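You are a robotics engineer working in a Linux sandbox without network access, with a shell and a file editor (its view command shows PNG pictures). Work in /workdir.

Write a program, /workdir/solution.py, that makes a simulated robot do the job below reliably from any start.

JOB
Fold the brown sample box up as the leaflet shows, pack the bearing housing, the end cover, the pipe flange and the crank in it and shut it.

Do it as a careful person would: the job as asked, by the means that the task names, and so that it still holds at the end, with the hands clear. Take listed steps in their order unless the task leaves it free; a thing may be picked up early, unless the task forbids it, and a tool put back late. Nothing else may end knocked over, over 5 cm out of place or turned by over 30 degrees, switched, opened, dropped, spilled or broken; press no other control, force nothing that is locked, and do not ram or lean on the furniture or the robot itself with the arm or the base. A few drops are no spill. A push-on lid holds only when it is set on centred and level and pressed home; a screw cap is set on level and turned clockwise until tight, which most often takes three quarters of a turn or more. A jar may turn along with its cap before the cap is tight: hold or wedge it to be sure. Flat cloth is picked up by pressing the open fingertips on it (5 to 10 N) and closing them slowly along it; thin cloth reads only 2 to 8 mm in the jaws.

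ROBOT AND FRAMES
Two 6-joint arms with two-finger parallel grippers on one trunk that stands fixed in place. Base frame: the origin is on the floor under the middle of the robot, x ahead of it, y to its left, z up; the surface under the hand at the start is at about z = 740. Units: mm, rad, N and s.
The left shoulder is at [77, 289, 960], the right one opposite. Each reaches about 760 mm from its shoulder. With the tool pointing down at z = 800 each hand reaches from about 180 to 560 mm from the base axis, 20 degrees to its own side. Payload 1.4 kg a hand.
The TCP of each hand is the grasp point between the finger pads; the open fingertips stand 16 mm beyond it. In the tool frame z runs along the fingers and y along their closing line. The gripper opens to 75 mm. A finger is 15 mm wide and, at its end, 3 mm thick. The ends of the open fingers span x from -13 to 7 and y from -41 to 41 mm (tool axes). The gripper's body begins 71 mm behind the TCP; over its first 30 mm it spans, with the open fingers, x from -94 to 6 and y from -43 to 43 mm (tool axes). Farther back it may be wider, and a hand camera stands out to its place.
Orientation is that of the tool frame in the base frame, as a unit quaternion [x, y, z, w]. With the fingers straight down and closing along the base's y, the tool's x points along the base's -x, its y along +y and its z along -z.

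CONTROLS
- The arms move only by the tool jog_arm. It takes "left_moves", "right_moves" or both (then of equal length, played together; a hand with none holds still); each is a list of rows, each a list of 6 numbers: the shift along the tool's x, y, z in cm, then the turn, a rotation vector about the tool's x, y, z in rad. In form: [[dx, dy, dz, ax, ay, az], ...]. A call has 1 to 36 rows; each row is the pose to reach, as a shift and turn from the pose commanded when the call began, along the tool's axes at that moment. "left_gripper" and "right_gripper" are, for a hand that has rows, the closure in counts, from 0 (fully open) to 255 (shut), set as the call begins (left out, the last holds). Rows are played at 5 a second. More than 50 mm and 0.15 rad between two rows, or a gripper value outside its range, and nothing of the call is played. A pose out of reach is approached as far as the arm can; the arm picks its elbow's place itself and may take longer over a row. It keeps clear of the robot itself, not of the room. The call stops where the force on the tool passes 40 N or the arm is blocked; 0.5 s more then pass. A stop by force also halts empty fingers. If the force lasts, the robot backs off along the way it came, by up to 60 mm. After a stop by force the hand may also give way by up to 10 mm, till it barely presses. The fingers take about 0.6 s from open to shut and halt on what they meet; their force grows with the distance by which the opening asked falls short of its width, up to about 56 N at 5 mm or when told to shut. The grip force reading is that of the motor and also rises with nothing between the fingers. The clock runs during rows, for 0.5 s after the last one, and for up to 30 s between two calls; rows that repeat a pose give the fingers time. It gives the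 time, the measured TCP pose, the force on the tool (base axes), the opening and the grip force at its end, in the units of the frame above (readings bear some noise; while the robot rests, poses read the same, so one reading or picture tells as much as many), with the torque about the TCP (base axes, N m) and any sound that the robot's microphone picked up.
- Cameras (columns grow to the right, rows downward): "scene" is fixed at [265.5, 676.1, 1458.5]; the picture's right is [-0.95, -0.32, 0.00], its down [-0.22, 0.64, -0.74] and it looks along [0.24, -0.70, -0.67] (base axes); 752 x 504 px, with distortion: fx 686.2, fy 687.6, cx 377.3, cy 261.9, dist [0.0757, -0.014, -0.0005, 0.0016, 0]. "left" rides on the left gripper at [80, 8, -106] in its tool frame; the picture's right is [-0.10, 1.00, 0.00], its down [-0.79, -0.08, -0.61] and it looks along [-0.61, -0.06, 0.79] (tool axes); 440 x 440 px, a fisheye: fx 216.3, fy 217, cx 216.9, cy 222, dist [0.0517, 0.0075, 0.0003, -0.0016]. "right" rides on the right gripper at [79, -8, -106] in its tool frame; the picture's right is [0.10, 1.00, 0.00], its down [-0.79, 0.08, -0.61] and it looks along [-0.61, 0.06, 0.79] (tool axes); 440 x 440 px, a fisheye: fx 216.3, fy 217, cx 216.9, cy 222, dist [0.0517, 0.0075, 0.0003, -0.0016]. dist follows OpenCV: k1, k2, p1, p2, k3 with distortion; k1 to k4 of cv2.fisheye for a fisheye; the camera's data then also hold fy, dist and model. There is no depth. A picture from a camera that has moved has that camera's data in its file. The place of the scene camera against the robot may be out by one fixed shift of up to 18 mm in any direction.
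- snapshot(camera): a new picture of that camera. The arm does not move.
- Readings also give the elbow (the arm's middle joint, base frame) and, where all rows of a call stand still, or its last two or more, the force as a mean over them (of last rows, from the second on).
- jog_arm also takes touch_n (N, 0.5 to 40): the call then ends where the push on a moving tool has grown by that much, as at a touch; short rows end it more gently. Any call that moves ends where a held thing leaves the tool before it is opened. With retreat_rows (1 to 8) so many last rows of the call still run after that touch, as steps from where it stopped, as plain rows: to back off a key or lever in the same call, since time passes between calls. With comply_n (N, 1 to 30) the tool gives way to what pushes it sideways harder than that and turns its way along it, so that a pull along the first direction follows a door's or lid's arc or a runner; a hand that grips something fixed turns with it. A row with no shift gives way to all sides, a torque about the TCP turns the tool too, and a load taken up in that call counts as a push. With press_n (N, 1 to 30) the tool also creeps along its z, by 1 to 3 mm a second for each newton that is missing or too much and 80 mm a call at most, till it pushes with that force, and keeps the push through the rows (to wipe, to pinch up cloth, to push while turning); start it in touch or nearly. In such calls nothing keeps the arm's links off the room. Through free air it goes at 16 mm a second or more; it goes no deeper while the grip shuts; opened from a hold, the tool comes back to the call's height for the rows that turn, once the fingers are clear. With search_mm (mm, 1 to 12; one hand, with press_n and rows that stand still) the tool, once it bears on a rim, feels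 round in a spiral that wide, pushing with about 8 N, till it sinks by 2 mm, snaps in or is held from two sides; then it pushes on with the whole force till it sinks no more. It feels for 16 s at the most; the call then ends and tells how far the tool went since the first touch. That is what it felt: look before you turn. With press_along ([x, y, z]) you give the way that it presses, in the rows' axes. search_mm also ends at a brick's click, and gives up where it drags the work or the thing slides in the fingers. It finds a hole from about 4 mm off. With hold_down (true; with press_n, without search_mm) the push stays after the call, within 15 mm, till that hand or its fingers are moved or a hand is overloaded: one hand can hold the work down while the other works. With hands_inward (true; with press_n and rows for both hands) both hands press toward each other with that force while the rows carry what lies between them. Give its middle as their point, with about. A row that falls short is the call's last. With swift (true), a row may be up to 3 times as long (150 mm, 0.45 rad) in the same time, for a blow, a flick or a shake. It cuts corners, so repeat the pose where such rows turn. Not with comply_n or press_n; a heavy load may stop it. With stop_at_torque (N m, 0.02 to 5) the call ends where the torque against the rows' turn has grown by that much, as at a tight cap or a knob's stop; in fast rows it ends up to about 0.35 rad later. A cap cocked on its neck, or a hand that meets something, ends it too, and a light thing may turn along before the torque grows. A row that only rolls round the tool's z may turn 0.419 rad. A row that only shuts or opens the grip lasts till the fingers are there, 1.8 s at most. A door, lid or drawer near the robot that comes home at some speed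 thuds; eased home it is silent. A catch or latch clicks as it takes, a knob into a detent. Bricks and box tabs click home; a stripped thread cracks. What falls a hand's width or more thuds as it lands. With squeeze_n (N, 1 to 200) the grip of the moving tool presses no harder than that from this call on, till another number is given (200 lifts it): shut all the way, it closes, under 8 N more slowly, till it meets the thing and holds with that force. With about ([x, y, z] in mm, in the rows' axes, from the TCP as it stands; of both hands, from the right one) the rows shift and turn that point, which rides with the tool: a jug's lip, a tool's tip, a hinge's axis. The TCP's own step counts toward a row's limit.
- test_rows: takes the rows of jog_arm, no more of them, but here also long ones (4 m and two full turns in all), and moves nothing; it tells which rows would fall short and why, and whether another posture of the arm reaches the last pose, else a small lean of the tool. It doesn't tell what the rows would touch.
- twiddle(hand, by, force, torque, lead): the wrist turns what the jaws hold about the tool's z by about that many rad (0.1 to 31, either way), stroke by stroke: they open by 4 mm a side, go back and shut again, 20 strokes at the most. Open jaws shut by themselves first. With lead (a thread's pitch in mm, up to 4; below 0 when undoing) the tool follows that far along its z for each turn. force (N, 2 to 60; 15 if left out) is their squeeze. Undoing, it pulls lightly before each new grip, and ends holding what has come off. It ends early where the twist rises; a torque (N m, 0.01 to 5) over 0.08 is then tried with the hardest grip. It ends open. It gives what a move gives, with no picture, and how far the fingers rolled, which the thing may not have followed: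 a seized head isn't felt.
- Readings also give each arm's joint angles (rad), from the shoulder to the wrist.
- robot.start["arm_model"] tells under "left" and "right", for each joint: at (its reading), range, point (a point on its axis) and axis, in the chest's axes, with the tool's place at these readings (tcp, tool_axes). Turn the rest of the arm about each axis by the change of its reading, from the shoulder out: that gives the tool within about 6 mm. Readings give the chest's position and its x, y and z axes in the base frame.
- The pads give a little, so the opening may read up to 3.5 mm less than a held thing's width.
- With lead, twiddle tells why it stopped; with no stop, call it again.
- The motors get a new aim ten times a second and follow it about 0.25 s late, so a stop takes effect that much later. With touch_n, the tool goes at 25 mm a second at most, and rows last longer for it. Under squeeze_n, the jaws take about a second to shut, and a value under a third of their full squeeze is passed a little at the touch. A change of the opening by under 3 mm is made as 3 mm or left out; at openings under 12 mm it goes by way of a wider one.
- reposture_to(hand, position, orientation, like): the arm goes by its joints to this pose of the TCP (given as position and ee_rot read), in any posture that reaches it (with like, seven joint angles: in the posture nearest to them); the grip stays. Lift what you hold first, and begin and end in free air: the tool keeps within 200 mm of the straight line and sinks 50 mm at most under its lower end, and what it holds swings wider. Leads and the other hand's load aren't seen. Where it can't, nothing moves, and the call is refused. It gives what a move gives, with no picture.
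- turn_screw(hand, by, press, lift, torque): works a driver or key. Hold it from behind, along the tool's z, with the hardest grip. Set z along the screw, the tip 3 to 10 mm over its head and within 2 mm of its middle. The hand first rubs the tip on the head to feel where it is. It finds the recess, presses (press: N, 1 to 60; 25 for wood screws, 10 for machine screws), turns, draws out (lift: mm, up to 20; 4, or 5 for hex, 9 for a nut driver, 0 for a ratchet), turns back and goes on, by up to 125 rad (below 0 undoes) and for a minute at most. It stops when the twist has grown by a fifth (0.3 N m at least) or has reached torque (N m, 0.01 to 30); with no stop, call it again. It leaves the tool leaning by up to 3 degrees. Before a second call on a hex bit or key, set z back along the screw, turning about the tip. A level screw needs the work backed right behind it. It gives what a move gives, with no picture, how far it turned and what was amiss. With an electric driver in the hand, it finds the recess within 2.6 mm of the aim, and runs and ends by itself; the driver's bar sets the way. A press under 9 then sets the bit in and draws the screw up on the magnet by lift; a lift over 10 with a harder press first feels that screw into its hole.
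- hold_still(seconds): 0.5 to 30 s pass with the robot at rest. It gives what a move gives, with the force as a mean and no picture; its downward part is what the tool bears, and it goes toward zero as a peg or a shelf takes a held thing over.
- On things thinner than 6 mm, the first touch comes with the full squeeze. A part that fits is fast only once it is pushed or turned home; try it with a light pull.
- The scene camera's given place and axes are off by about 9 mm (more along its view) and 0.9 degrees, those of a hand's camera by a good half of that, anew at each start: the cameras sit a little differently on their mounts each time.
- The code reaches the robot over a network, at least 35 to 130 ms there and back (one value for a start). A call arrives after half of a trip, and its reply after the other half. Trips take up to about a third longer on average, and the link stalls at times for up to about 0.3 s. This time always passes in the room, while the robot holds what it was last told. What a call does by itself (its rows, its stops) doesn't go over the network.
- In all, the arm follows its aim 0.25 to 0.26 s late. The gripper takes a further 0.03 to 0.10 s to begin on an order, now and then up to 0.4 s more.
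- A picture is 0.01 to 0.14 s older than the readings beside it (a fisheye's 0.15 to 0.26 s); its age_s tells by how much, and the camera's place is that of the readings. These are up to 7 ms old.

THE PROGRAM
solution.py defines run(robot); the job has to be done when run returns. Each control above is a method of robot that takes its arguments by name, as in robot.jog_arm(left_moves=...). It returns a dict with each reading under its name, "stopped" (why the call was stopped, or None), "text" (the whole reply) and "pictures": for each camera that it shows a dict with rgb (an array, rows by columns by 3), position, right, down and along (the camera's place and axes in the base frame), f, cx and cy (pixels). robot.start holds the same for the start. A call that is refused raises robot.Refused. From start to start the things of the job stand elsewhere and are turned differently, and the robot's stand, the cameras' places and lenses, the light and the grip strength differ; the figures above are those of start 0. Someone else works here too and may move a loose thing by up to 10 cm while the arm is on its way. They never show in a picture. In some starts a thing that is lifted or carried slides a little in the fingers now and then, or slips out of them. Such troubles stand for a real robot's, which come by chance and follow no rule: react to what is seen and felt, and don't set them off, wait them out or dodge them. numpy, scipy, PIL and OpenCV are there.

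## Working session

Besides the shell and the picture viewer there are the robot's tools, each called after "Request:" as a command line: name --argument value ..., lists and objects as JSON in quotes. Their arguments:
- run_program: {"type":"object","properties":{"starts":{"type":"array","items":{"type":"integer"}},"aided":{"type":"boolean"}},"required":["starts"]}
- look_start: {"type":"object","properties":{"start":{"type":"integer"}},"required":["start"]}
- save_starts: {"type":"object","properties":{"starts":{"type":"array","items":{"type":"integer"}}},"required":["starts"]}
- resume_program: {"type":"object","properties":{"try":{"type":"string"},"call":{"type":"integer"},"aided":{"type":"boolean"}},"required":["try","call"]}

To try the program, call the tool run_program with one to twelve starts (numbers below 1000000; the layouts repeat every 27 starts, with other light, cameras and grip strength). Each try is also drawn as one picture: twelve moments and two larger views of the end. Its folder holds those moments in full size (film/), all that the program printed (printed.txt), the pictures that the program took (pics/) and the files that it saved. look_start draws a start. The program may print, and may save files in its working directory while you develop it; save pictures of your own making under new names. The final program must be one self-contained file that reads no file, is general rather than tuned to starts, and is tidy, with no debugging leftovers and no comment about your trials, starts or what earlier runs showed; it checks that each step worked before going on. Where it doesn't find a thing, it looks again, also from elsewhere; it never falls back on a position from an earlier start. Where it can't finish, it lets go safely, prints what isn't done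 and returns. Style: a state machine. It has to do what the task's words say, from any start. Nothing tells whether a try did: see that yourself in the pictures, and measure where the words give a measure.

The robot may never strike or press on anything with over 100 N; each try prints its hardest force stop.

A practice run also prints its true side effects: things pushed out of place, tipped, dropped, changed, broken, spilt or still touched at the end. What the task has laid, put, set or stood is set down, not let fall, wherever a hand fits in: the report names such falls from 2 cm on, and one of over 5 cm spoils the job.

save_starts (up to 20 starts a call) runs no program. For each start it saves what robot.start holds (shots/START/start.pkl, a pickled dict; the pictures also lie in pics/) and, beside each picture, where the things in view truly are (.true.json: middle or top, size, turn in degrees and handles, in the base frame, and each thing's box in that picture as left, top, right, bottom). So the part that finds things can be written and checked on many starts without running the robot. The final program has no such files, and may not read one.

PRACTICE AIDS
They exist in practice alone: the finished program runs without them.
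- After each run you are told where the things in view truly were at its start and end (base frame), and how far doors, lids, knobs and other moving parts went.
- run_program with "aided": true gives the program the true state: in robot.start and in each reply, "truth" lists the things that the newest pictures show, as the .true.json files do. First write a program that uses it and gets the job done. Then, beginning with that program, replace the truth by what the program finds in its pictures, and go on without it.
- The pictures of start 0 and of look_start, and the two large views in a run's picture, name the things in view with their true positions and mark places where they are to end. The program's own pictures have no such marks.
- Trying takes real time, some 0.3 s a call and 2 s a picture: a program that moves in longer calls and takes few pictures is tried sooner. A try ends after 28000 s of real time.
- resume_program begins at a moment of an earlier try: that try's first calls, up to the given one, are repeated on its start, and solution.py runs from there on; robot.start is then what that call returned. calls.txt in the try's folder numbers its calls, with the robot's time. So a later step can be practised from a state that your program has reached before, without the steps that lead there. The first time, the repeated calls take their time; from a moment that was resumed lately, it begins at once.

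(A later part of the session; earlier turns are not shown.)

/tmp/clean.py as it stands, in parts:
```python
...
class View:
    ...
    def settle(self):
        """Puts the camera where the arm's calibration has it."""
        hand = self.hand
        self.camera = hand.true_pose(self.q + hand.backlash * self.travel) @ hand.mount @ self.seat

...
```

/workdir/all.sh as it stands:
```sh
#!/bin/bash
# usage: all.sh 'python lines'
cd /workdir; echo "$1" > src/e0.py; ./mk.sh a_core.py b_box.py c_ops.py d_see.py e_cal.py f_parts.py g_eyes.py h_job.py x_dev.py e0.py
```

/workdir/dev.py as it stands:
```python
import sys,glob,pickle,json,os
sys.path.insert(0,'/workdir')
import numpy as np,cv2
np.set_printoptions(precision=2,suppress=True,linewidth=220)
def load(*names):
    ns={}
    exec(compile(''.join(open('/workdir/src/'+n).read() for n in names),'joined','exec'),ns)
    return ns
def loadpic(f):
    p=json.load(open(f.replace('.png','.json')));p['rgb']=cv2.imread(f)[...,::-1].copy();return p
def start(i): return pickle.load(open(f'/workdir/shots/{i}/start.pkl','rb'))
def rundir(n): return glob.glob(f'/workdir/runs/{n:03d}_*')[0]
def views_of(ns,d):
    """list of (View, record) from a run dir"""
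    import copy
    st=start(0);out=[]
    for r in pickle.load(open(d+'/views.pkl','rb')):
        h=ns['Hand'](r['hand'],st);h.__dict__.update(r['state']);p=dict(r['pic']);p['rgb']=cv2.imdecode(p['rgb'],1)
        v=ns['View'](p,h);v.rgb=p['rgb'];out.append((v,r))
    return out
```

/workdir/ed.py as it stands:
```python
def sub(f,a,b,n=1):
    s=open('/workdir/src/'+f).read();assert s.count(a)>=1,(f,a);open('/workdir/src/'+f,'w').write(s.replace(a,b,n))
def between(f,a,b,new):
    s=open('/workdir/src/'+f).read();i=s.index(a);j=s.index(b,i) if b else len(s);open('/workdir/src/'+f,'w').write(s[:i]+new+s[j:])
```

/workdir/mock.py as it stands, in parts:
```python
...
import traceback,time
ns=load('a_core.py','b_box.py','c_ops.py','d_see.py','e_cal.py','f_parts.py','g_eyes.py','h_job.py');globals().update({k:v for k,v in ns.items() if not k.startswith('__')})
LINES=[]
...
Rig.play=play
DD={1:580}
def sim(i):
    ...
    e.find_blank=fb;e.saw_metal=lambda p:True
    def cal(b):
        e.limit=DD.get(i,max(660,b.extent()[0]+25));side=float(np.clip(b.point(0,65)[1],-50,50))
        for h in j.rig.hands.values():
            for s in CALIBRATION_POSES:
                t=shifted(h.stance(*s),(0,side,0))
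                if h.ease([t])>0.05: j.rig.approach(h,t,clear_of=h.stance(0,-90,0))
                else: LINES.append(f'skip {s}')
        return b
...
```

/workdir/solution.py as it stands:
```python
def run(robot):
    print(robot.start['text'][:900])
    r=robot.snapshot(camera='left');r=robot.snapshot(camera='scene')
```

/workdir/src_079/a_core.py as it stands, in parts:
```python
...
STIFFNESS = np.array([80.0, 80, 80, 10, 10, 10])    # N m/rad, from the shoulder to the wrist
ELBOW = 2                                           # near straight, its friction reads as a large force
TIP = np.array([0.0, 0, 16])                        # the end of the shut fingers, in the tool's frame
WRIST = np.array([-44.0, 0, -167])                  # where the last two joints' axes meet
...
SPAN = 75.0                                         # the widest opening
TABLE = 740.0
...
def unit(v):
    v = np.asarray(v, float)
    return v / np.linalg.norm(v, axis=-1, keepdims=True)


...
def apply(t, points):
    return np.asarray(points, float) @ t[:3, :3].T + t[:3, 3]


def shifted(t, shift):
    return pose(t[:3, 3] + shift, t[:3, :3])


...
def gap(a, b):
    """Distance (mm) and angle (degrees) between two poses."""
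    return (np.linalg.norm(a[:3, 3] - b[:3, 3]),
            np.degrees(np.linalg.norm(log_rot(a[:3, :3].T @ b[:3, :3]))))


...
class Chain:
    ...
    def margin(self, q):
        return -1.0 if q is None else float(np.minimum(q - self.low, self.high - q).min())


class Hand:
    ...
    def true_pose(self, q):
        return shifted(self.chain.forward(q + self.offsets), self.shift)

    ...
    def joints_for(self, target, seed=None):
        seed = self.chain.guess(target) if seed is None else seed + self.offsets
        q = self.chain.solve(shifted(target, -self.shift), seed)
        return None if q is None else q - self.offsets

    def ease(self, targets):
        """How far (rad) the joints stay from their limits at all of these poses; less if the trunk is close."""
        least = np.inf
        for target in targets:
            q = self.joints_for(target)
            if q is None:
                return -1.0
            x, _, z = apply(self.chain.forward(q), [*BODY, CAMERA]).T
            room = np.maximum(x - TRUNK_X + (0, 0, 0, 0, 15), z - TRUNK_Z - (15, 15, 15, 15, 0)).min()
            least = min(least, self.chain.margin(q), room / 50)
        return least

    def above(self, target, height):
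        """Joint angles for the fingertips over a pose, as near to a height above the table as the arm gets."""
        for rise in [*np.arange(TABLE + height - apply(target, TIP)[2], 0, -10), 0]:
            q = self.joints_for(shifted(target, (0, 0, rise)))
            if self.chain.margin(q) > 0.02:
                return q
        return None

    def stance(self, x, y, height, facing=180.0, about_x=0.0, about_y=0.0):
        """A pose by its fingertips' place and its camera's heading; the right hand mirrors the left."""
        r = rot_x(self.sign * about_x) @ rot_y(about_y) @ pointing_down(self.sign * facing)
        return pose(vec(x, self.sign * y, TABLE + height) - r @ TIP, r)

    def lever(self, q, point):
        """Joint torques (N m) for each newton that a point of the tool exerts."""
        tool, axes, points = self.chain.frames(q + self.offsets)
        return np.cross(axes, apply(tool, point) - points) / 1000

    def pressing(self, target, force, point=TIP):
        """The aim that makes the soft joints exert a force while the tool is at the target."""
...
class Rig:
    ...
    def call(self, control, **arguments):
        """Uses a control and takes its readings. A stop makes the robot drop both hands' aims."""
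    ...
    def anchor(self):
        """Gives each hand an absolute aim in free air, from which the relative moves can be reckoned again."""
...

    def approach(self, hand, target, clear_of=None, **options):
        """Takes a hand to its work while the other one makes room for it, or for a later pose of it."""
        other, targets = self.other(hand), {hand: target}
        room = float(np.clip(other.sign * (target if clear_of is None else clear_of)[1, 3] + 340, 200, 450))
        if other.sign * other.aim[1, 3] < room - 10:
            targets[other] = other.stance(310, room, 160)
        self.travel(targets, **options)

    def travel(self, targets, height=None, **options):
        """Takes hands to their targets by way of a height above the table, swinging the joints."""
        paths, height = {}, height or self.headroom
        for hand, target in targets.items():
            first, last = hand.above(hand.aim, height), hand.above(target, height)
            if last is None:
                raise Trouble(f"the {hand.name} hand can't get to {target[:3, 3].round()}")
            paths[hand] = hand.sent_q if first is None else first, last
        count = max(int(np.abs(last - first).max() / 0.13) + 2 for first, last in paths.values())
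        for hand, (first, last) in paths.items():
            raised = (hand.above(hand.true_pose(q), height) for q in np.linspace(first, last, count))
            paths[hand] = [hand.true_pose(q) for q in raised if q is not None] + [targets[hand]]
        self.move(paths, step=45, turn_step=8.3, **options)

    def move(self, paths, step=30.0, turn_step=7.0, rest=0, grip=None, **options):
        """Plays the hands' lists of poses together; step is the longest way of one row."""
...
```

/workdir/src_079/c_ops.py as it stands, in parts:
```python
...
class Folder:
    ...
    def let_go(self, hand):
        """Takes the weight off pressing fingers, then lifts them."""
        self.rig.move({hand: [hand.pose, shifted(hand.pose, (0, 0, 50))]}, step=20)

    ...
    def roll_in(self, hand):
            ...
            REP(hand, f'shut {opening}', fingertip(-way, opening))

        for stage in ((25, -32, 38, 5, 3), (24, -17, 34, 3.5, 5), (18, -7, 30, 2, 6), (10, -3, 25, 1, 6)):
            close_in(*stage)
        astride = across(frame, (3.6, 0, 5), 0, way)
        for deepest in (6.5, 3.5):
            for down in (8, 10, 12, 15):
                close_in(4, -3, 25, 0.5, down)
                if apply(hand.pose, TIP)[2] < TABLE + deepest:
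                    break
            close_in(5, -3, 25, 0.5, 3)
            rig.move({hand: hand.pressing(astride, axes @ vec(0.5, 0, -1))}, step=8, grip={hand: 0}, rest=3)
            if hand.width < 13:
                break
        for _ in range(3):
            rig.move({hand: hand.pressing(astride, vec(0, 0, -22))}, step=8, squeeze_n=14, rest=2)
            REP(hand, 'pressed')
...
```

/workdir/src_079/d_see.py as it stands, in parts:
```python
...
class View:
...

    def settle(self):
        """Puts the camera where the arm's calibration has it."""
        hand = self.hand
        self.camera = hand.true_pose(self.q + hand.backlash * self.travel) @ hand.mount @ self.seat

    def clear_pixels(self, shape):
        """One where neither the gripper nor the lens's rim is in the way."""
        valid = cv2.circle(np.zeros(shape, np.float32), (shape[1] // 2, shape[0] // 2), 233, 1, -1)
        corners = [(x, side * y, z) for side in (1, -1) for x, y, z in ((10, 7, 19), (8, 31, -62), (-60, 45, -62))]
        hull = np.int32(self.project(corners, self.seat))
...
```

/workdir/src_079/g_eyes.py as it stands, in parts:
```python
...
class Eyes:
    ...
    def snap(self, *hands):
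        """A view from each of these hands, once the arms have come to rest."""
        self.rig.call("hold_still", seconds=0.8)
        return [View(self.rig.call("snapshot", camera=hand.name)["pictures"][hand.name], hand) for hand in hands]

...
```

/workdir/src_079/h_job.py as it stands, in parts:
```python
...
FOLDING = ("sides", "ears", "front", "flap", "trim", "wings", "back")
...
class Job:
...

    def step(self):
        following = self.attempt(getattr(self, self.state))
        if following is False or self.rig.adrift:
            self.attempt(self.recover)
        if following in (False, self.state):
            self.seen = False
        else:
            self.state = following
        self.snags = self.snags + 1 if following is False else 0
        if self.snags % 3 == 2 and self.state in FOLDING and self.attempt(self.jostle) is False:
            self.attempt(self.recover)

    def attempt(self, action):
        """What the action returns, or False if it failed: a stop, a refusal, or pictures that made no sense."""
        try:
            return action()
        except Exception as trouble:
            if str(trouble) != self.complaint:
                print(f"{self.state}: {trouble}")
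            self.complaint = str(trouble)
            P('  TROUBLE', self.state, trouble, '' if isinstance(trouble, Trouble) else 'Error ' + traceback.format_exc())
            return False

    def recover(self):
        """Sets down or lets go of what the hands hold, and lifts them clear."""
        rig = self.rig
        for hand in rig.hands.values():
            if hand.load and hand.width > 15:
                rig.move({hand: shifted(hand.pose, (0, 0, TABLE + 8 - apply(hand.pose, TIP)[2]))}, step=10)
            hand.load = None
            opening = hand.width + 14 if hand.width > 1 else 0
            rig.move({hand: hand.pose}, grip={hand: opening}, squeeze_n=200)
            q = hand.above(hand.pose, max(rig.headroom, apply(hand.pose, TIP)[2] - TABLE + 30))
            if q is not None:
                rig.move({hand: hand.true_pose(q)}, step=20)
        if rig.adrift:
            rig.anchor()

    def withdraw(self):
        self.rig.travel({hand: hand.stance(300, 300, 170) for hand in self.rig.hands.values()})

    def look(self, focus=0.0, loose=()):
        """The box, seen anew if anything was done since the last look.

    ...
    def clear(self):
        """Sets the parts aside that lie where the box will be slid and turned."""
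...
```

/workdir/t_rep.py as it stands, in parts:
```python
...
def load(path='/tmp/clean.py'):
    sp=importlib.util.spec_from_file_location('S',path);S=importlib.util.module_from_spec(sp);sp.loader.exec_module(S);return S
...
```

```bash
cd /workdir && grep -n "CALIBRATION_POSES" -A8 src/e_cal.py | head -30; cat src/f_parts.py
```

```text
6:CALIBRATION_POSES = ((400, 150, 100, 120, 0, 0), (280, 200, 90, 70, -25, -15), (440, 60, 180, 80, -15, 0),
7-                     (320, 20, 70, 90, 25, -25), (350, 130, 80, 180, 20, 0), (440, 20, 150, 245, -25, 0),
8-                     (280, -10, 110, 210, -15, -25), (280, 200, 100, 215, -25, -15), (330, 170, 170, 170, 0, 0))
9-# How far off the joints' zeros, the camera's seat, the shoulder's place and the joints' play may be.
10-CALIBRATION_SPREAD = np.r_[[1.0] * 3, [4.0] * 3, [5.0] * 3, [0.7] * 3, [10.0] * 3, [0.3] * 6]
11-
12-
13-def calibrate(sightings, touches):
14-    """Sets the errors of both arms from their views of the flat blank and their touches on it.


# ---------------------------------------------------------------- seeing the parts

PLATE, BOSS = 7.5, 22.0                             # heights of a part's plate and of its boss
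GRAIN, PATCH = 1.25, 34                             # a likeness's cell, and half its side in cells


def circle(radius, centre=(0, 0), count=20):
    angles = np.linspace(0, 360, count, endpoint=False)
    return np.c_[cosd(angles), sind(angles)] * radius + centre


class Part:
    """A plate with bolt holes and a round boss; period is the turn after which it looks the same."""

    def __init__(self, name, outline, holes, boss, diameter, bore, period):
        self.name, self.outline, self.holes = name, np.array(outline, float), np.array(holes, float)
        self.boss, self.diameter, self.bore, self.period = vec(boss, 0, 0), diameter, bore, period

    def likeness(self, yaw, slant):
        """Its shading on the plane of its plate, where each mm of height shows shifted by slant."""
        image, r = np.zeros((4 * PATCH + 2, 4 * PATCH + 2), np.float32), rot_z(yaw)[:2, :2]

        def paint(points, heights, shade):
            points = np.vstack([points @ r.T + slant * (z - PLATE) for z in heights])
            cv2.fillConvexPoly(image, cv2.convexHull(np.int32((points / GRAIN + PATCH + 0.25) * 16)), shade, shift=3)

        paint(self.outline, (0, PLATE), -0.45)
        paint(self.outline, (PLATE,), 0.68)
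        for hole in self.holes:
            paint(circle(2.2, hole), (PLATE,), -0.1)
        paint(circle(self.diameter / 2, self.boss[:2]), (PLATE, BOSS), 0.35)
        paint(circle(self.diameter / 2, self.boss[:2]), (BOSS,), 1.0)
        if self.bore:
            paint(circle(self.bore / 2, self.boss[:2]), (BOSS,), 0.15)
        return detail(cv2.resize(image, None, fx=0.5, fy=0.5, interpolation=cv2.INTER_AREA), 1.25)


PARTS = (
    Part("bearing housing", circle(24), circle(20, count=3), 0, 34, 22, 120),
    Part("end cover", symmetric([(20, -22.5), (22.5, -20), (22.5, 20), (20, 22.5)]),
         symmetric([(17, -17), (17, 17)]), 0, 32, 0, 90),
    Part("pipe flange", symmetric([(3, -21.5), (32.5, -4), (32.5, 4), (3, 21.5)]),
         symmetric([(22.5, 0)]), 0, 28, 16, 180),
    Part("crank", [(-31.5, -11), (-27, -15), (31.5, -9), (31.5, 9), (-27, 15), (-31.5, 11)],
         [(23, 0)], -15, 27, 14, 360),
)


def detail(image, blur):
    return cv2.GaussianBlur(image, (0, 0), blur) - cv2.GaussianBlur(image, (0, 0), 8)


def bare_light(view):
    """The picture's brightness, with the card and the gripper painted over in the tone of the table around them."""
    card = cv2.dilate(view.card, np.ones((3, 3))) > 0.5
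    bare, table = view.valid * ~card, view.valid * ~ndimage.binary_fill_holes(card)

    def spread(image):
        return cv2.GaussianBlur(image, (0, 0), 12) + 1e-3 * image.mean()

    return np.where(bare > 0, view.light, spread(view.light * table) / spread(table)), bare


def spot_parts(view, most=14):
    """What stands out from the table like a part: (how alike, part, place) for each part at each such spot."""
    light, bare = bare_light(view)
    flat, eye = view.mapped(light, PLATE), view.camera[:3, 3]
    surround = cv2.medianBlur(np.uint8(np.clip((flat - 3) * 90, 0, 255)), 25) / 90 + 3
    blobs = cv2.GaussianBlur(np.float32(flat - surround), (0, 0), 2.2)
    sought = ((view.mapped(cv2.erode(bare, np.ones((3, 3))), PLATE) > 0.99) & (MAP_X > 160) & (blobs > 0.03)
              & (np.hypot(MAP_X - eye[0], MAP_Y - eye[1]) < 1.5 * (eye[2] - TABLE)))
    peaks = np.argwhere(sought & (blobs == ndimage.maximum_filter(blobs, 11)))
    steps = np.arange(-PATCH - 18, PATCH + 19) * GRAIN
    found = []
    for row, column in sorted(peaks, key=lambda peak: -blobs[tuple(peak)])[:most]:
        spot = vec(MAP_X[row, column], MAP_Y[row, column], TABLE + PLATE)
        grid = spot + np.dstack([*np.meshgrid(steps, steps), np.zeros((len(steps),) * 2)])
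        patch = detail(sample(light, view.project(grid)), 0.5)
        slant = (spot - eye)[:2] / (eye[2] - TABLE - BOSS)
        for part in PARTS:
            matches = []
            for yaw in range(0, part.period, 15):
                _, alike, _, cell = cv2.minMaxLoc(cv2.matchTemplate(patch, part.likeness(yaw, slant),
                                                                    cv2.TM_CCOEFF_NORMED))
                matches.append((alike, yaw, grid[cell[1] + PATCH, cell[0] + PATCH, :2]))
            alike, yaw, centre = max(matches, key=lambda match: match[0])
            found.append((alike, part, pose((*centre, TABLE), rot_z(yaw))))
    return found


def identify(found, least=0.6):
    """The places of the parts, the most alike first: each part once, and no two at one spot."""
    places = {}
    for alike, part, place in sorted(found, key=lambda entry: -entry[0]):
        if alike > least and part not in places and all(gap(place, other)[0] > 35 for other in places.values()):
            places[part] = place
    return places
```

```bash
cd /workdir && cat > /tmp/e.py <<'EOF'
from ed import *
sub('a_core.py','''ELBOW = 2                                           # near straight, its friction reads as a large force
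''','''ELBOW, STRETCHED = 2, 0.47                          # any straighter, the elbow's friction reads as a large force
''')
sub('a_core.py','''        """How far (rad) the joints stay from their limits at all of these poses; less if the trunk is close."""''',
'''        """How far (rad) the arm stays from its limits at all of these poses; less if the trunk is close."""''')
sub('a_core.py','least = min(least, self.chain.margin(q), room / 50)','least = min(least, self.chain.margin(q), q[ELBOW] - STRETCHED, room / 50)')
between('a_core.py','    def above(self','    def stance(','''    def above(self, target, height):
        """Joint angles for the fingertips over a pose, as near to a height above the table as the arm gets.

        Where the arm would be stretched there, it draws back."""
        inward = unit((self.chain.shoulder - target[:3, 3]) * (1, 1, 0))
        for rise in [*np.arange(TABLE + height - apply(target, TIP)[2], 0, -10), 0]:
            for back in range(0, 51, 5):
                q = self.joints_for(shifted(target, back * inward + (0, 0, rise)))
                if q is not None and q[ELBOW] > STRETCHED + 0.08:
                    break
            if self.chain.margin(q) > 0.02:
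                return q
        return None

    def height(self):
        """How far the fingertips are above the table."""
        return apply(self.pose, TIP)[2] - TABLE

''')
sub('a_core.py','''        count = max(int(np.abs(last - first)''','''        if "grip" in options and any(hand.height() < 45 and hand.width > 5 for hand in targets):
            self.move({hand: hand.true_pose(first) for hand, (first, _) in paths.items()}, step=45)
        count = max(int(np.abs(last - first)''')
sub('a_core.py','''        """Takes hands to their targets by way of a height above the table, swinging the joints."""''',
'''        """Takes hands to their targets by way of a height above the table, swinging the joints.

        Open fingers rise clear of the card before they take up another opening."""''')
sub('a_core.py','''    def approach(self''','''    def settle(self):
        """Lets the arms come to rest in free air, and anchors them if they end up far from their aims."""
        self.call("hold_still", seconds=0.8)
        if any(np.greater(gap(hand.reading, hand.sent), (12, 2.5)).any() for hand in self.hands.values()):
            P('   RESYNC', [gap(hand.reading, hand.sent) for hand in self.hands.values()])
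            self.anchor()
            self.call("hold_still", seconds=0.8)

    def approach(self''')
sub('g_eyes.py','''        self.rig.call("hold_still", seconds=0.8)
''','''        self.rig.settle()
''')
sub('c_ops.py','if apply(hand.pose, TIP)[2] < TABLE + deepest:','if hand.height() < deepest:')
sub('c_ops.py','''        self.rig.move({hand: [hand.pose, shifted(hand.pose, (0, 0, 50))]}, step=20)''','''        self.rig.move({hand: hand.pose}, step=20)
        self.rig.rise(hand, hand.height() + 50)''')
sub('a_core.py','''    def travel(self''','''    def rise(self, hand, height):
        q = hand.above(hand.aim, height)
        if q is not None:
            self.move({hand: hand.true_pose(q)}, step=20)

    def travel(self''')
between('h_job.py','    def step(self):','    def attempt(','''    def step(self):
        following = self.attempt(getattr(self, self.state))
        if following is False or self.rig.adrift:
            self.recover()
        if following in (False, self.state):
            self.seen = False
        else:
            self.state = following
        self.snags = self.snags + 1 if following is False else 0
        if self.snags % 3 == 2 and self.state in FOLDING and self.attempt(self.jostle) is False:
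            self.recover()

''')
between('h_job.py','    def recover(self):','    def withdraw(','''    def recover(self):
        for _ in range(4):
            if self.attempt(self.release) is not False:
                break

    def release(self):
        """Sets down or lets go of what the hands hold, and lifts them clear."""
        rig = self.rig
        for hand in rig.hands.values():
            if hand.load and hand.width > 15:
                rig.move({hand: shifted(hand.pose, (0, 0, 8 - hand.height()))}, step=10)
            hand.load = None
            holding = hand.width > SPAN * (1 - hand.closure / 255) + 1
            rig.move({hand: hand.pose}, grip={hand: hand.width + 14} if holding else {}, squeeze_n=200)
        for hand in rig.hands.values():
            rig.rise(hand, rig.headroom)
        if rig.adrift:
            rig.anchor()

''')
EOF
PYTHONPATH=/workdir python3 /tmp/e.py && sed -i 's/def cal(b):/def cal(b,tolerance):/' mock.py && python3 - <<'EOF'
import pickle
s=pickle.load(open('/workdir/shots/0/start.pkl','rb'));print(s['arm_model']['left']['range'])
EOF
time python3 mock.py 0 1 | cut -c1-250
```

```text
[[-2.58309, 3.01942], [-1.53589, 2.05949], [0.0, 0.0], [0.03491, 3.05433], [-1.53589, 1.53589], [0.03491, 3.10669], [-2.05949, 2.05949]]
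0 survey [1, 0, 0, 0, 0, 0, 0, 0, 0, 0, 0, 0] 27 70 ['Traceback (most recent call last):\n  File "joined", line 1716, in attempt\n  File "joined", line 1791, in survey\n  File "joined", line 1530, in feel\nAttributeError: \'Hand\' object has no attri
1 survey [1, 0, 0, 0, 0, 0, 0, 0, 0, 0, 0, 0] 27 68 ['Traceback (most recent call last):\n  File "joined", line 1716, in attempt\n  File "joined", line 1791, in survey\n  File "joined", line 1530, in feel\nAttributeError: \'Hand\' object has no attri
real	0m1.929s
user	0m1.999s
sys	0m0.076s
```

```bash
cd /workdir && sed -i 's/^DD={1:580}/Hand.push=lambda self,p=None:0\nns["traceback"]=traceback\nDD={1:580}/' mock.py && wc -l src/*.py && time python3 mock.py 0 1 | cut -c1-450
```

```text
   417 src/a_core.py
   101 src/b_box.py
   503 src/c_ops.py
   282 src/d_see.py
     1 src/e0.py
     2 src/e1.py
     4 src/e2.py
    42 src/e_cal.py
    99 src/f_parts.py
   136 src/g_eyes.py
   401 src/h_job.py
    21 src/x_cal.py
   136 src/x_dev.py
    64 src/x_lib.py
  2209 total
0 None [1, 5, 3, 7, 7, 6, 4, 4, 10, 2, 6, 3] 620 1043 ['  TROUBLE flap there is no table under the flap ', '  TROUBLE front there is no table under the inner wall ', '  TROUBLE sides there is no table under the left side ', '  TROUBLE sides there is no table under the right side ']
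1 None [1, 3, 4, 7, 7, 6, 4, 4, 9, 2, 6, 3] 601 1016 ['  TROUBLE flap there is no table under the flap ', '  TROUBLE front there is no table under the inner wall ', '  TROUBLE sides there is no table under the left side ', '  TROUBLE sides there is no table under the right side ']
real	0m46.860s
user	0m46.937s
sys	0m0.084s
```

```bash
cd /workdir && grep -n "def load" -A8 dev.py
```

```text
5:def load(*names):
6-    ns={}
7-    exec(compile(''.join(open('/workdir/src/'+n).read() for n in names),'joined','exec'),ns)
8-    return ns
9:def loadpic(f):
10-    p=json.load(open(f.replace('.png','.json')));p['rgb']=cv2.imread(f)[...,::-1].copy();return p
11-def start(i): return pickle.load(open(f'/workdir/shots/{i}/start.pkl','rb'))
12-def rundir(n): return glob.glob(f'/workdir/runs/{n:03d}_*')[0]
13-def views_of(ns,d):
14-    """list of (View, record) from a run dir"""
15-    import copy
16-    st=start(0);out=[]
17-    for r in pickle.load(open(d+'/views.pkl','rb')):
```

```bash
cd /workdir && sed -i "7s/.*/    exec(compile(''.join(open(os.environ.get('SRC','\/workdir\/src')+'\/'+n).read() for n in names).replace('if height < -9','if False'),'joined','exec'),ns)/" dev.py && sed -i '1s/^/import os\n/' dev.py && head -10 dev.py && cat > mockall.sh <<'EOF'
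cd /workdir; export OMP_NUM_THREADS=1 OPENBLAS_NUM_THREADS=1; (python3 mock.py 0 1 2 3 4 5 6 7 8 9 10 11 12 13 > v/m1.txt 2>&1 & python3 mock.py 14 15 16 17 18 19 20 21 22 23 24 25 26 > v/m2.txt 2>&1; wait); cat v/m1.txt v/m2.txt | cut -c1-230; echo mock done
EOF
time ./mockall.sh
```

```text
import os
import sys,glob,pickle,json,os
sys.path.insert(0,'/workdir')
import numpy as np,cv2
np.set_printoptions(precision=2,suppress=True,linewidth=220)
def load(*names):
    ns={}
    exec(compile(''.join(open(os.environ.get('SRC','/workdir/src')+'/'+n).read() for n in names).replace('if height < -9','if False'),'joined','exec'),ns)
    return ns
def loadpic(f):
0 None [1, 5, 3, 7, 7, 6, 4, 4, 9, 2, 6, 3] 608 1040 []
1 None [1, 3, 4, 7, 7, 6, 4, 4, 8, 2, 6, 3] 589 1017 []
2 None [1, 4, 2, 7, 7, 6, 4, 4, 9, 2, 6, 3] 593 1016 []
3 None [1, 5, 2, 7, 7, 6, 4, 4, 9, 2, 6, 3] 602 1034 []
4 None [1, 5, 3, 7, 7, 6, 4, 4, 9, 2, 6, 3] 608 1049 []
5 None [1, 3, 2, 7, 7, 6, 4, 4, 9, 2, 6, 3] 584 994 []
6 None [1, 4, 2, 7, 6, 6, 4, 4, 9, 2, 6, 3] 586 1023 []
7 None [1, 5, 2, 7, 7, 6, 4, 4, 9, 2, 6, 3] 602 1030 []
8 None [1, 4, 2, 7, 7, 6, 4, 4, 9, 2, 6, 3] 593 1012 []
9 None [1, 4, 3, 7, 6, 6, 4, 4, 9, 2, 6, 3] 592 1038 []
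10 None [1, 5, 2, 7, 7, 6, 4, 4, 9, 2, 6, 3] 602 1029 []
11 None [1, 5, 2, 7, 6, 6, 4, 4, 9, 2, 6, 3] 595 1044 []
12 None [1, 4, 2, 7, 6, 6, 4, 4, 9, 2, 6, 3] 584 1026 []
13 None [1, 5, 2, 7, 6, 6, 4, 4, 9, 2, 6, 3] 595 1037 []
14 None [1, 4, 2, 7, 7, 6, 4, 4, 9, 2, 6, 3] 593 1020 []
15 None [1, 5, 2, 7, 6, 6, 4, 4, 9, 2, 6, 3] 595 1048 []
16 None [1, 4, 2, 7, 7, 6, 4, 4, 9, 2, 6, 3] 593 1026 []
17 None [1, 4, 2, 7, 6, 6, 4, 4, 9, 2, 6, 3] 586 1020 []
18 None [1, 5, 2, 7, 7, 6, 4, 4, 9, 2, 6, 3] 602 1038 []
19 None [1, 5, 2, 7, 6, 6, 4, 4, 9, 2, 6, 3] 595 1039 []
20 None [1, 4, 2, 7, 7, 6, 4, 4, 9, 2, 6, 3] 593 1014 []
21 None [1, 4, 2, 7, 6, 6, 4, 4, 9, 2, 6, 3] 584 1013 []
22 None [1, 4, 2, 7, 7, 6, 4, 4, 9, 2, 6, 3] 593 1024 []
23 None [1, 5, 2, 7, 7, 6, 4, 4, 9, 2, 6, 3] 602 1023 []
24 None [1, 5, 2, 7, 7, 6, 4, 4, 9, 2, 6, 3] 602 1037 []
25 None [1, 4, 2, 7, 7, 6, 4, 4, 9, 2, 6, 3] 593 1019 []
26 None [1, 4, 2, 7, 7, 6, 4, 4, 9, 2, 6, 3] 593 1026 []
mock done
real	4m4.076s
user	7m52.431s
sys	0m0.193s
```

```bash
cd /workdir && ./all.sh "pass" && python3 -m py_compile solution.py
```

```text
(no output)
```

Request:
run_program --starts '[223,226,228,229,230,231,232,233,234,235,236,237]' --aided true

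```text
start 223: the program ran to its end; ended at 1268 s after 766 calls; force stops 0; side effects: none; picture: runs/082_start223/film.png
truly, at the start (base frame, mm): brown sample box middle [342.0, -35.0, 741.0], turned -104.0 degrees; bearing housing middle [593.0, 227.0, 751.0], turned 125.0 degrees; brown sample box inside top [344.0, -35.0, 743.0], turned -104.0 degrees; end cover middle [269.0, 206.0, 751.0], turned 107.0 degrees; pipe flange middle [220.0, -342.0, 752.0], turned 50.0 degrees; crank middle [363.0, -294.0, 751.0], turned 55.0 degrees; brown sample box left side middle [370.0, 78.0, 741.0], turned to 0.0 degrees (shut 90.0, open 0.0); brown sample box left front ear middle [275.0, 101.0, 741.0], turned to 0.0 degrees (shut 90.0, open 0.0); brown sample box front wall middle [249.0, -11.0, 741.0], turned to -0.0 degrees (shut 90.0, open 0.0); brown sample box left back ear middle [463.0, 55.0, 741.0], turned to 0.0 degrees (shut 90.0, open 0.0); brown sample box wall top middle [226.0, -6.0, 741.0], turned to 0.0 degrees (shut 90.0, open 0.0); brown sample box inner wall middle [205.0, 0.0, 741.0], turned to 0.0 degrees (shut 90.0, open 0.0); brown sample box right side middle [314.0, -147.0, 741.0], turned to 0.0 degrees (shut 90.0, open 0.0); brown sample box right front ear middle [220.0, -124.0, 741.0], turned to 0.0 degrees (shut 90.0, open 0.0); brown sample box back wall middle [436.0, -58.0, 741.0], turned to -0.0 degrees (shut 90.0, open 0.0); brown sample box right back ear middle [407.0, -170.0, 741.0], turned to 0.0 degrees (shut 90.0, open 0.0)
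truly, at the end (base frame, mm): brown sample box inside top [411.0, -5.0, 743.0], turned 89.0 degrees; brown sample box left side middle [411.0, -102.0, 761.0], turned to 90.0 degrees (shut 90.0, open 0.0); brown sample box right side middle [414.0, 91.0, 761.0], turned to 89.9 degrees (shut 90.0, open 0.0); brown sample box left lid wing middle [408.0, -98.0, 762.0], turned to 87.2 degrees (shut 90.0, open 0.0); brown sample box right lid wing middle [411.0, 87.0, 762.0], turned to 87.1 degrees (shut 90.0, open 0.0); brown sample box back wall middle [336.0, -4.0, 761.0], turned to 90.8 degrees (shut 90.0, open 0.0); brown sample box lid middle [408.0, -5.0, 777.0], turned to 92.0 degrees (shut 90.0, open 0.0); brown sample box wall top middle [486.0, -6.0, 781.0], turned to 80.7 degrees (shut 90.0, open 0.0); brown sample box inner wall middle [482.0, -6.0, 762.0], turned to 98.1 degrees (shut 90.0, open 0.0); brown sample box front wall middle [489.0, -7.0, 761.0], turned to 89.3 degrees (shut 90.0, open 0.0)
truly, parts that move: brown sample box left side turns from 90 (shut) to 0 (open) degrees: 0 at the start, 0 to 159.8 on the way, 90 at the end; brown sample box left front ear turns from 90 (shut) to 0 (open) degrees: 0 at the start, -76.1 to 143.3 on the way, 89.5 at the end; brown sample box front wall turns from 90 (shut) to 0 (open) degrees: -0 at the start, -0.8 to 90.8 on the way, 89.3 at the end; brown sample box left back ear turns from 90 (shut) to 0 (open) degrees: 0 at the start, -76.1 to 160.8 on the way, 93.7 at the end; brown sample box wall top turns from 90 (shut) to 0 (open) degrees: 0 at the start, -1.1 to 97.5 on the way, 80.7 at the end; brown sample box inner wall turns from 90 (shut) to 0 (open) degrees: 0 at the start, 0 to 109.3 on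 the way, 98.1 at the end; brown sample box right side turns from 90 (shut) to 0 (open) degrees: 0 at the start, 0 to 160.2 on the way, 89.9 at the end; brown sample box right front ear turns from 90 (shut) to 0 (open) degrees: 0 at the start, -77.6 to 146.7 on the way, 89.5 at the end
survey: the views of the blank disagree

start 226: the program ran to its end; ended at 1245 s after 760 calls; force stops 0; side effects: none; picture: runs/082_start226/film.png
truly, at the start (base frame, mm): brown sample box middle [296.0, 13.0, 741.0], turned -103.0 degrees; bearing housing middle [321.0, 202.0, 751.0], turned 97.0 degrees; brown sample box inside top [297.0, 12.0, 743.0], turned -103.0 degrees; end cover middle [512.0, 142.0, 751.0], turned -148.0 degrees; pipe flange middle [265.0, -215.0, 752.0], turned 106.0 degrees; crank middle [358.0, -235.0, 751.0], turned -43.0 degrees; brown sample box left side middle [321.0, 126.0, 741.0], turned to 0.0 degrees (shut 90.0, open 0.0); brown sample box right back ear middle [363.0, -121.0, 741.0], turned to 0.0 degrees (shut 90.0, open 0.0); brown sample box left back ear middle [414.0, 105.0, 741.0], turned to 0.0 degrees (shut 90.0, open 0.0); brown sample box right lid wing middle [457.0, -133.0, 741.0], turned to 0.0 degrees (shut 90.0, open 0.0); brown sample box left front ear middle [226.0, 147.0, 741.0], turned to 0.0 degrees (shut 90.0, open 0.0); brown sample box right side middle [270.0, -101.0, 741.0], turned to 0.0 degrees (shut 90.0, open 0.0); brown sample box back wall middle [389.0, -8.0, 741.0], turned to -0.0 degrees (shut 90.0, open 0.0); brown sample box front wall middle [202.0, 34.0, 741.0], turned to -0.0 degrees (shut 90.0, open 0.0); brown sample box wall top middle [179.0, 39.0, 741.0], turned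 to -0.0 degrees (shut 90.0, open 0.0); brown sample box lid middle [478.0, -28.0, 741.0], turned to 0.0 degrees (shut 90.0, open 0.0)
truly, at the end (base frame, mm): brown sample box inside top [434.0, -2.0, 743.0], turned 90.0 degrees; brown sample box right side middle [435.0, 95.0, 761.0], turned to 89.9 degrees (shut 90.0, open 0.0); brown sample box right lid wing middle [433.0, 91.0, 762.0], turned to 87.1 degrees (shut 90.0, open 0.0); brown sample box left side middle [435.0, -98.0, 761.0], turned to 90.3 degrees (shut 90.0, open 0.0); brown sample box back wall middle [359.0, -2.0, 761.0], turned to 90.7 degrees (shut 90.0, open 0.0); brown sample box lid middle [431.0, -2.0, 777.0], turned to 92.1 degrees (shut 90.0, open 0.0); brown sample box wall top middle [509.0, -2.0, 781.0], turned to 80.7 degrees (shut 90.0, open 0.0); brown sample box inner wall middle [505.0, -2.0, 762.0], turned to 98.1 degrees (shut 90.0, open 0.0); brown sample box front wall middle [512.0, -2.0, 761.0], turned to 89.3 degrees (shut 90.0, open 0.0)
truly, parts that move: brown sample box left side turns from 90 (shut) to 0 (open) degrees: 0 at the start, 0 to 160.2 on the way, 90.3 at the end; brown sample box right back ear turns from 90 (shut) to 0 (open) degrees: 0 at the start, -77.1 to 167.3 on the way, 96.6 at the end; brown sample box left back ear turns from 90 (shut) to 0 (open) degrees: 0 at the start, -77.3 to 154.2 on the way, 92.3 at the end; brown sample box right lid wing turns from 90 (shut) to 0 (open) degrees: 0 at the start, 0 to 92.1 on the way, 87.1 at the end; brown sample box left front ear turns from 90 (shut) to 0 (open) degrees: 0 at the start, -77.3 to 141.1 on the way, 89.5 at the end; brown sample box right side turns from 90 (shut) to 0 (open) degrees: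 0 at the start, 0 to 160.1 on the way, 89.9 at the end; brown sample box back wall turns from 90 (shut) to 0 (open) degrees: -0 at the start, -0.5 to 90.8 on the way, 90.7 at the end; brown sample box front wall turns from 90 (shut) to 0 (open) degrees: -0 at the start, -0.6 to 90.9 on the way, 89.3 at the end
survey: the views of the blank disagree

start 228: the program ran to its end; ended at 1325 s after 762 calls; force stops 1, the hardest at 40 N; side effects: none; picture: runs/082_start228/film.png
truly, at the start (base frame, mm): brown sample box middle [539.0, 55.0, 741.0], turned 56.0 degrees; bearing housing middle [465.0, 368.0, 751.0], turned 136.0 degrees; brown sample box inside top [537.0, 56.0, 743.0], turned 56.0 degrees; end cover middle [345.0, 333.0, 751.0], turned -97.0 degrees; pipe flange middle [482.0, -257.0, 752.0], turned 127.0 degrees; crank middle [324.0, -82.0, 751.0], turned -153.0 degrees; brown sample box left back ear middle [395.0, 13.0, 741.0], turned to 0.0 degrees (shut 90.0, open 0.0); brown sample box lid flap middle [312.0, 209.0, 741.0], turned to 0.0 degrees (shut 90.0, open 0.0); brown sample box left lid wing middle [322.0, 74.0, 741.0], turned to 0.0 degrees (shut 90.0, open 0.0); brown sample box lid middle [384.0, 160.0, 741.0], turned to 0.0 degrees (shut 90.0, open 0.0); brown sample box left side middle [473.0, -41.0, 741.0], turned to 0.0 degrees (shut 90.0, open 0.0); brown sample box back wall middle [459.0, 109.0, 741.0], turned to -0.0 degrees (shut 90.0, open 0.0); brown sample box right lid wing middle [442.0, 250.0, 741.0], turned to 0.0 degrees (shut 90.0, open 0.0); brown sample box left front ear middle [554.0, -95.0, 741.0], turned to 0.0 degrees (shut 90.0, open 0.0); brown sample box right back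 ear middle [525.0, 205.0, 741.0], turned to 0.0 degrees (shut 90.0, open 0.0); brown sample box front wall middle [618.0, 1.0, 741.0], turned to -0.0 degrees (shut 90.0, open 0.0)
truly, at the end (base frame, mm): brown sample box inside top [400.0, 2.0, 743.0], turned 90.0 degrees; brown sample box right side middle [402.0, 98.0, 761.0], turned to 91.2 degrees (shut 90.0, open 0.0); brown sample box right lid wing middle [399.0, 95.0, 762.0], turned to 87.4 degrees (shut 90.0, open 0.0); brown sample box left side middle [402.0, -94.0, 761.0], turned to 91.5 degrees (shut 90.0, open 0.0); brown sample box back wall middle [326.0, 2.0, 761.0], turned to 90.6 degrees (shut 90.0, open 0.0); brown sample box lid middle [398.0, 2.0, 777.0], turned to 92.2 degrees (shut 90.0, open 0.0); brown sample box wall top middle [476.0, 3.0, 781.0], turned to 82.0 degrees (shut 90.0, open 0.0); brown sample box inner wall middle [472.0, 3.0, 762.0], turned to 96.8 degrees (shut 90.0, open 0.0); brown sample box front wall middle [479.0, 3.0, 761.0], turned to 89.3 degrees (shut 90.0, open 0.0)
truly, parts that move: brown sample box left back ear turns from 90 (shut) to 0 (open) degrees: 0 at the start, -78.9 to 154.7 on the way, 91.2 at the end; brown sample box lid flap turns from 90 (shut) to 0 (open) degrees: 0 at the start, 0 to 172 on the way, 98.7 at the end; brown sample box left lid wing turns from 90 (shut) to 0 (open) degrees: 0 at the start, 0 to 108.3 on the way, 87.4 at the end; brown sample box lid turns from 90 (shut) to 0 (open) degrees: 0 at the start, -0.6 to 92.2 on the way, 92.2 at the end; brown sample box left side turns from 90 (shut) to 0 (open) degrees: 0 at the start, 0 to 161.1 on the way, 91.5 at the end; brown sample box back wall turns from 90 (shut)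 to 0 (open) degrees: -0 at the start, -0.4 to 90.7 on the way, 90.6 at the end; brown sample box right lid wing turns from 90 (shut) to 0 (open) degrees: 0 at the start, 0 to 101.9 on the way, 87.4 at the end; brown sample box left front ear turns from 90 (shut) to 0 (open) degrees: 0 at the start, -78.9 to 165.6 on the way, 89.5 at the end
clear: the end cover isn't in the fingers
clear: stopped in row 3 (right hand): the held thing left the tool; the commanded pose is now the measured one
flap: stopped in row 6 (left hand): the force on the tool passed its limit at 40 N (the readings are from after the stop); the commanded pose is now the measured one
pack: stopped in row 9 (right hand): the held thing left the tool; the commanded pose is now the measured one

start 229: the program ran to its end; ended at 1242 s after 743 calls; force stops 0; side effects: none; picture: runs/082_start229/film.png
truly, at the start (base frame, mm): brown sample box middle [493.0, 14.0, 741.0], turned 89.0 degrees; bearing housing middle [345.0, 174.0, 751.0], turned 175.0 degrees; brown sample box inside top [491.0, 14.0, 743.0], turned 89.0 degrees; end cover middle [538.0, 283.0, 751.0], turned -173.0 degrees; pipe flange middle [482.0, -321.0, 752.0], turned -158.0 degrees; crank middle [614.0, -226.0, 751.0], turned 138.0 degrees; brown sample box right lid wing middle [305.0, 124.0, 741.0], turned to 0.0 degrees (shut 90.0, open 0.0); brown sample box right back ear middle [399.0, 131.0, 741.0], turned to 0.0 degrees (shut 90.0, open 0.0); brown sample box lid middle [305.0, 17.0, 741.0], turned to -0.0 degrees (shut 90.0, open 0.0); brown sample box back wall middle [396.0, 16.0, 741.0], turned to -0.0 degrees (shut 90.0, open 0.0); brown sample box lid flap middle [219.0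, 19.0, 741.0], turned to -0.0 degrees (shut 90.0, open 0.0); brown sample box right side middle [495.0, 130.0, 741.0], turned to 0.0 degrees (shut 90.0, open 0.0); brown sample box left lid wing middle [301.0, -89.0, 741.0], turned to 0.0 degrees (shut 90.0, open 0.0); brown sample box left back ear middle [395.0, -100.0, 741.0], turned to 0.0 degrees (shut 90.0, open 0.0); brown sample box right front ear middle [592.0, 128.0, 741.0], turned to 0.0 degrees (shut 90.0, open 0.0); brown sample box left side middle [490.0, -102.0, 741.0], turned to 0.0 degrees (shut 90.0, open 0.0)
truly, at the end (base frame, mm): brown sample box inside top [416.0, -7.0, 743.0], turned 91.0 degrees; brown sample box left side middle [419.0, -103.0, 761.0], turned to 91.6 degrees (shut 90.0, open 0.0); brown sample box right side middle [417.0, 89.0, 761.0], turned to 90.1 degrees (shut 90.0, open 0.0); brown sample box right lid wing middle [414.0, 85.0, 762.0], turned to 87.2 degrees (shut 90.0, open 0.0); brown sample box back wall middle [341.0, -8.0, 761.0], turned to 90.6 degrees (shut 90.0, open 0.0); brown sample box lid middle [413.0, -7.0, 777.0], turned to 92.2 degrees (shut 90.0, open 0.0); brown sample box wall top middle [491.0, -7.0, 781.0], turned to 81.0 degrees (shut 90.0, open 0.0); brown sample box inner wall middle [487.0, -7.0, 762.0], turned to 97.9 degrees (shut 90.0, open 0.0); brown sample box front wall middle [494.0, -7.0, 761.0], turned to 89.3 degrees (shut 90.0, open 0.0)
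truly, parts that move: brown sample box right lid wing turns from 90 (shut) to 0 (open) degrees: 0 at the start, 0 to 101.1 on the way, 87.2 at the end; brown sample box right back ear turns from 90 (shut) to 0 (open) degrees: 0 at the start, -77 to 148 on the way, 90 at the end; brown sample box lid turns from 90 (shut) to 0 (open) degrees: -0 at the start, -0.9 to 92.2 on the way, 92.2 at the end; brown sample box back wall turns from 90 (shut) to 0 (open) degrees: -0 at the start, -0.3 to 90.7 on the way, 90.6 at the end; brown sample box lid flap turns from 90 (shut) to 0 (open) degrees: -0 at the start, -0 to 172 on the way, 98.2 at the end; brown sample box right side turns from 90 (shut) to 0 (open) degrees: 0 at the start, 0 to 160.1 on the way, 90.1 at the end; brown sample box left lid wing turns from 90 (shut) to 0 (open) degrees: 0 at the start, 0 to 97.7 on the way, 87.4 at the end; brown sample box left back ear turns from 90 (shut) to 0 (open) degrees: 0 at the start, -78.9 to 155.1 on the way, 90 at the end
pack: the bearing housing isn't in the fingers
pack: stopped in row 3 (left hand): the held thing left the tool; the commanded pose is now the measured one

start 230: the program ran to its end; ended at 1241 s after 741 calls; force stops 0; side effects: none; picture: runs/082_start230/film.png
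truly, at the start (base frame, mm): brown sample box middle [368.0, -121.0, 741.0], turned -108.0 degrees; bearing housing middle [354.0, 124.0, 751.0], turned 59.0 degrees; brown sample box inside top [370.0, -122.0, 743.0], turned -108.0 degrees; end cover middle [488.0, 80.0, 751.0], turned 165.0 degrees; pipe flange middle [597.0, -440.0, 752.0], turned 127.0 degrees; crank middle [278.0, -387.0, 751.0], turned 156.0 degrees; brown sample box left front ear middle [311.0, 19.0, 741.0], turned to 0.0 degrees (shut 90.0, open 0.0); brown sample box wall top middle [255.0, -84.0, 741.0], turned to 0.0 degrees (shut 90.0, open 0.0); brown sample box inner wall middle [233.0, -78.0, 741.0], turned to 0.0 degrees (shut 90.0, open 0.0); brown sample box front wall middle [276.0, -91.0, 741.0], turned to -0.0 degrees (shut 90.0, open 0.0); brown sample box left side middle [404.0, -11.0, 741.0], turned to 0.0 degrees (shut 90.0, open 0.0); brown sample box right side middle [332.0, -232.0, 741.0], turned to 0.0 degrees (shut 90.0, open 0.0); brown sample box right back ear middle [423.0, -261.0, 741.0], turned to 0.0 degrees (shut 90.0, open 0.0); brown sample box right front ear middle [240.0, -201.0, 741.0], turned to 0.0 degrees (shut 90.0, open 0.0); brown sample box left back ear middle [495.0, -41.0, 741.0], turned to 0.0 degrees (shut 90.0, open 0.0); brown sample box back wall middle [460.0, -151.0, 741.0], turned to -0.0 degrees (shut 90.0, open 0.0)
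truly, at the end (base frame, mm): brown sample box inside top [408.0, -5.0, 743.0], turned 90.0 degrees; brown sample box right side middle [410.0, 91.0, 761.0], turned to 90.0 degrees (shut 90.0, open 0.0); brown sample box right lid wing middle [407.0, 88.0, 762.0], turned to 87.2 degrees (shut 90.0, open 0.0); brown sample box left side middle [409.0, -101.0, 761.0], turned to 91.5 degrees (shut 90.0, open 0.0); brown sample box back wall middle [333.0, -5.0, 761.0], turned to 90.6 degrees (shut 90.0, open 0.0); brown sample box lid middle [405.0, -5.0, 777.0], turned to 92.1 degrees (shut 90.0, open 0.0); brown sample box wall top middle [483.0, -5.0, 781.0], turned to 80.7 degrees (shut 90.0, open 0.0); brown sample box inner wall middle [479.0, -5.0, 762.0], turned to 98.1 degrees (shut 90.0, open 0.0); brown sample box front wall middle [486.0, -5.0, 761.0], turned to 89.3 degrees (shut 90.0, open 0.0)
truly, parts that move: brown sample box left front ear turns from 90 (shut) to 0 (open) degrees: 0 at the start, -78.9 to 154.9 on the way, 89.5 at the end; brown sample box wall top turns from 90 (shut) to 0 (open) degrees: 0 at the start, -1.2 to 98.1 on the way, 80.7 at the end; brown sample box inner wall turns from 90 (shut) to 0 (open) degrees: 0 at the start, 0 to 109.1 on the way, 98.1 at the end; brown sample box front wall turns from 90 (shut) to 0 (open) degrees: -0 at the start, -0.7 to 91.3 on the way, 89.3 at the end; brown sample box left side turns from 90 (shut) to 0 (open) degrees: 0 at the start, 0 to 160.7 on the way, 91.5 at the end; brown sample box right side turns from 90 (shut) to 0 (open) degrees: 0 at the start, 0 to 160.4 on the way, 90 at the end; brown sample box right back ear turns from 90 (shut) to 0 (open) degrees: 0 at the start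, -78.2 to 165.4 on the way, 95.4 at the end; brown sample box right front ear turns from 90 (shut) to 0 (open) degrees: 0 at the start, -78.2 to 148 on the way, 89.5 at the end
survey: the views of the blank disagree

start 231: the program ran to its end; ended at 1230 s after 722 calls; force stops 0; side effects: none; picture: runs/082_start231/film.png
truly, at the start (base frame, mm): brown sample box middle [459.0, -69.0, 741.0], turned 64.0 degrees; bearing housing middle [374.0, 330.0, 751.0], turned 133.0 degrees; brown sample box inside top [458.0, -68.0, 743.0], turned 64.0 degrees; end cover middle [423.0, 205.0, 751.0], turned 180.0 degrees; pipe flange middle [293.0, -164.0, 752.0], turned 79.0 degrees; crank middle [281.0, -342.0, 751.0], turned 33.0 degrees; brown sample box left side middle [408.0, -173.0, 741.0], turned to 0.0 degrees (shut 90.0, open 0.0); brown sample box right lid wing middle [335.0, 110.0, 741.0], turned to 0.0 degrees (shut 90.0, open 0.0); brown sample box left back ear middle [323.0, -131.0, 741.0], turned to 0.0 degrees (shut 90.0, open 0.0); brown sample box right back ear middle [424.0, 77.0, 741.0], turned to 0.0 degrees (shut 90.0, open 0.0); brown sample box left front ear middle [496.0, -216.0, 741.0], turned to 0.0 degrees (shut 90.0, open 0.0); brown sample box lid middle [291.0, 13.0, 741.0], turned to 0.0 degrees (shut 90.0, open 0.0); brown sample box lid flap middle [213.0, 51.0, 741.0], turned to 0.0 degrees (shut 90.0, open 0.0); brown sample box left lid wing middle [242.0, -81.0, 741.0], turned to 0.0 degrees (shut 90.0, open 0.0); brown sample box back wall middle [373.0, -27.0, 741.0], turned to -0.0 degrees (shut 90.0, open 0.0); brown sample box right side middle [510.0, 35.0, 741.0], turned to 0.0 degrees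 (shut 90.0, open 0.0)
truly, at the end (base frame, mm): brown sample box inside top [418.0, 2.0, 743.0], turned 91.0 degrees; brown sample box left side middle [422.0, -94.0, 761.0], turned to 91.5 degrees (shut 90.0, open 0.0); brown sample box right side middle [418.0, 98.0, 761.0], turned to 90.1 degrees (shut 90.0, open 0.0); brown sample box right lid wing middle [415.0, 94.0, 762.0], turned to 87.2 degrees (shut 90.0, open 0.0); brown sample box back wall middle [344.0, 0.0, 761.0], turned to 90.5 degrees (shut 90.0, open 0.0); brown sample box lid middle [415.0, 2.0, 777.0], turned to 92.4 degrees (shut 90.0, open 0.0); brown sample box wall top middle [494.0, 3.0, 781.0], turned to 80.3 degrees (shut 90.0, open 0.0); brown sample box inner wall middle [490.0, 3.0, 763.0], turned to 98.5 degrees (shut 90.0, open 0.0); brown sample box front wall middle [497.0, 4.0, 761.0], turned to 89.3 degrees (shut 90.0, open 0.0)
truly, parts that move: brown sample box left side turns from 90 (shut) to 0 (open) degrees: 0 at the start, 0 to 160.1 on the way, 91.5 at the end; brown sample box right lid wing turns from 90 (shut) to 0 (open) degrees: 0 at the start, 0 to 101.4 on the way, 87.2 at the end; brown sample box left back ear turns from 90 (shut) to 0 (open) degrees: 0 at the start, -77.1 to 155.9 on the way, 89.8 at the end; brown sample box right back ear turns from 90 (shut) to 0 (open) degrees: 0 at the start, -78.4 to 153.1 on the way, 90 at the end; brown sample box left front ear turns from 90 (shut) to 0 (open) degrees: 0 at the start, -77.1 to 155.4 on the way, 89.5 at the end; brown sample box lid turns from 90 (shut) to 0 (open) degrees: 0 at the start, -0.9 to 92.4 on the way, 92.4 at the end; brown sample box lid flap turns from 90 (shut) to 0 (open) degrees: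 0 at the start, 0 to 172 on the way, 102.1 at the end; brown sample box left lid wing turns from 90 (shut) to 0 (open) degrees: 0 at the start, 0 to 106.3 on the way, 87.4 at the end

start 232: the program ran to its end; ended at 1194 s after 685 calls; force stops 0; side effects: none; picture: runs/082_start232/film.png
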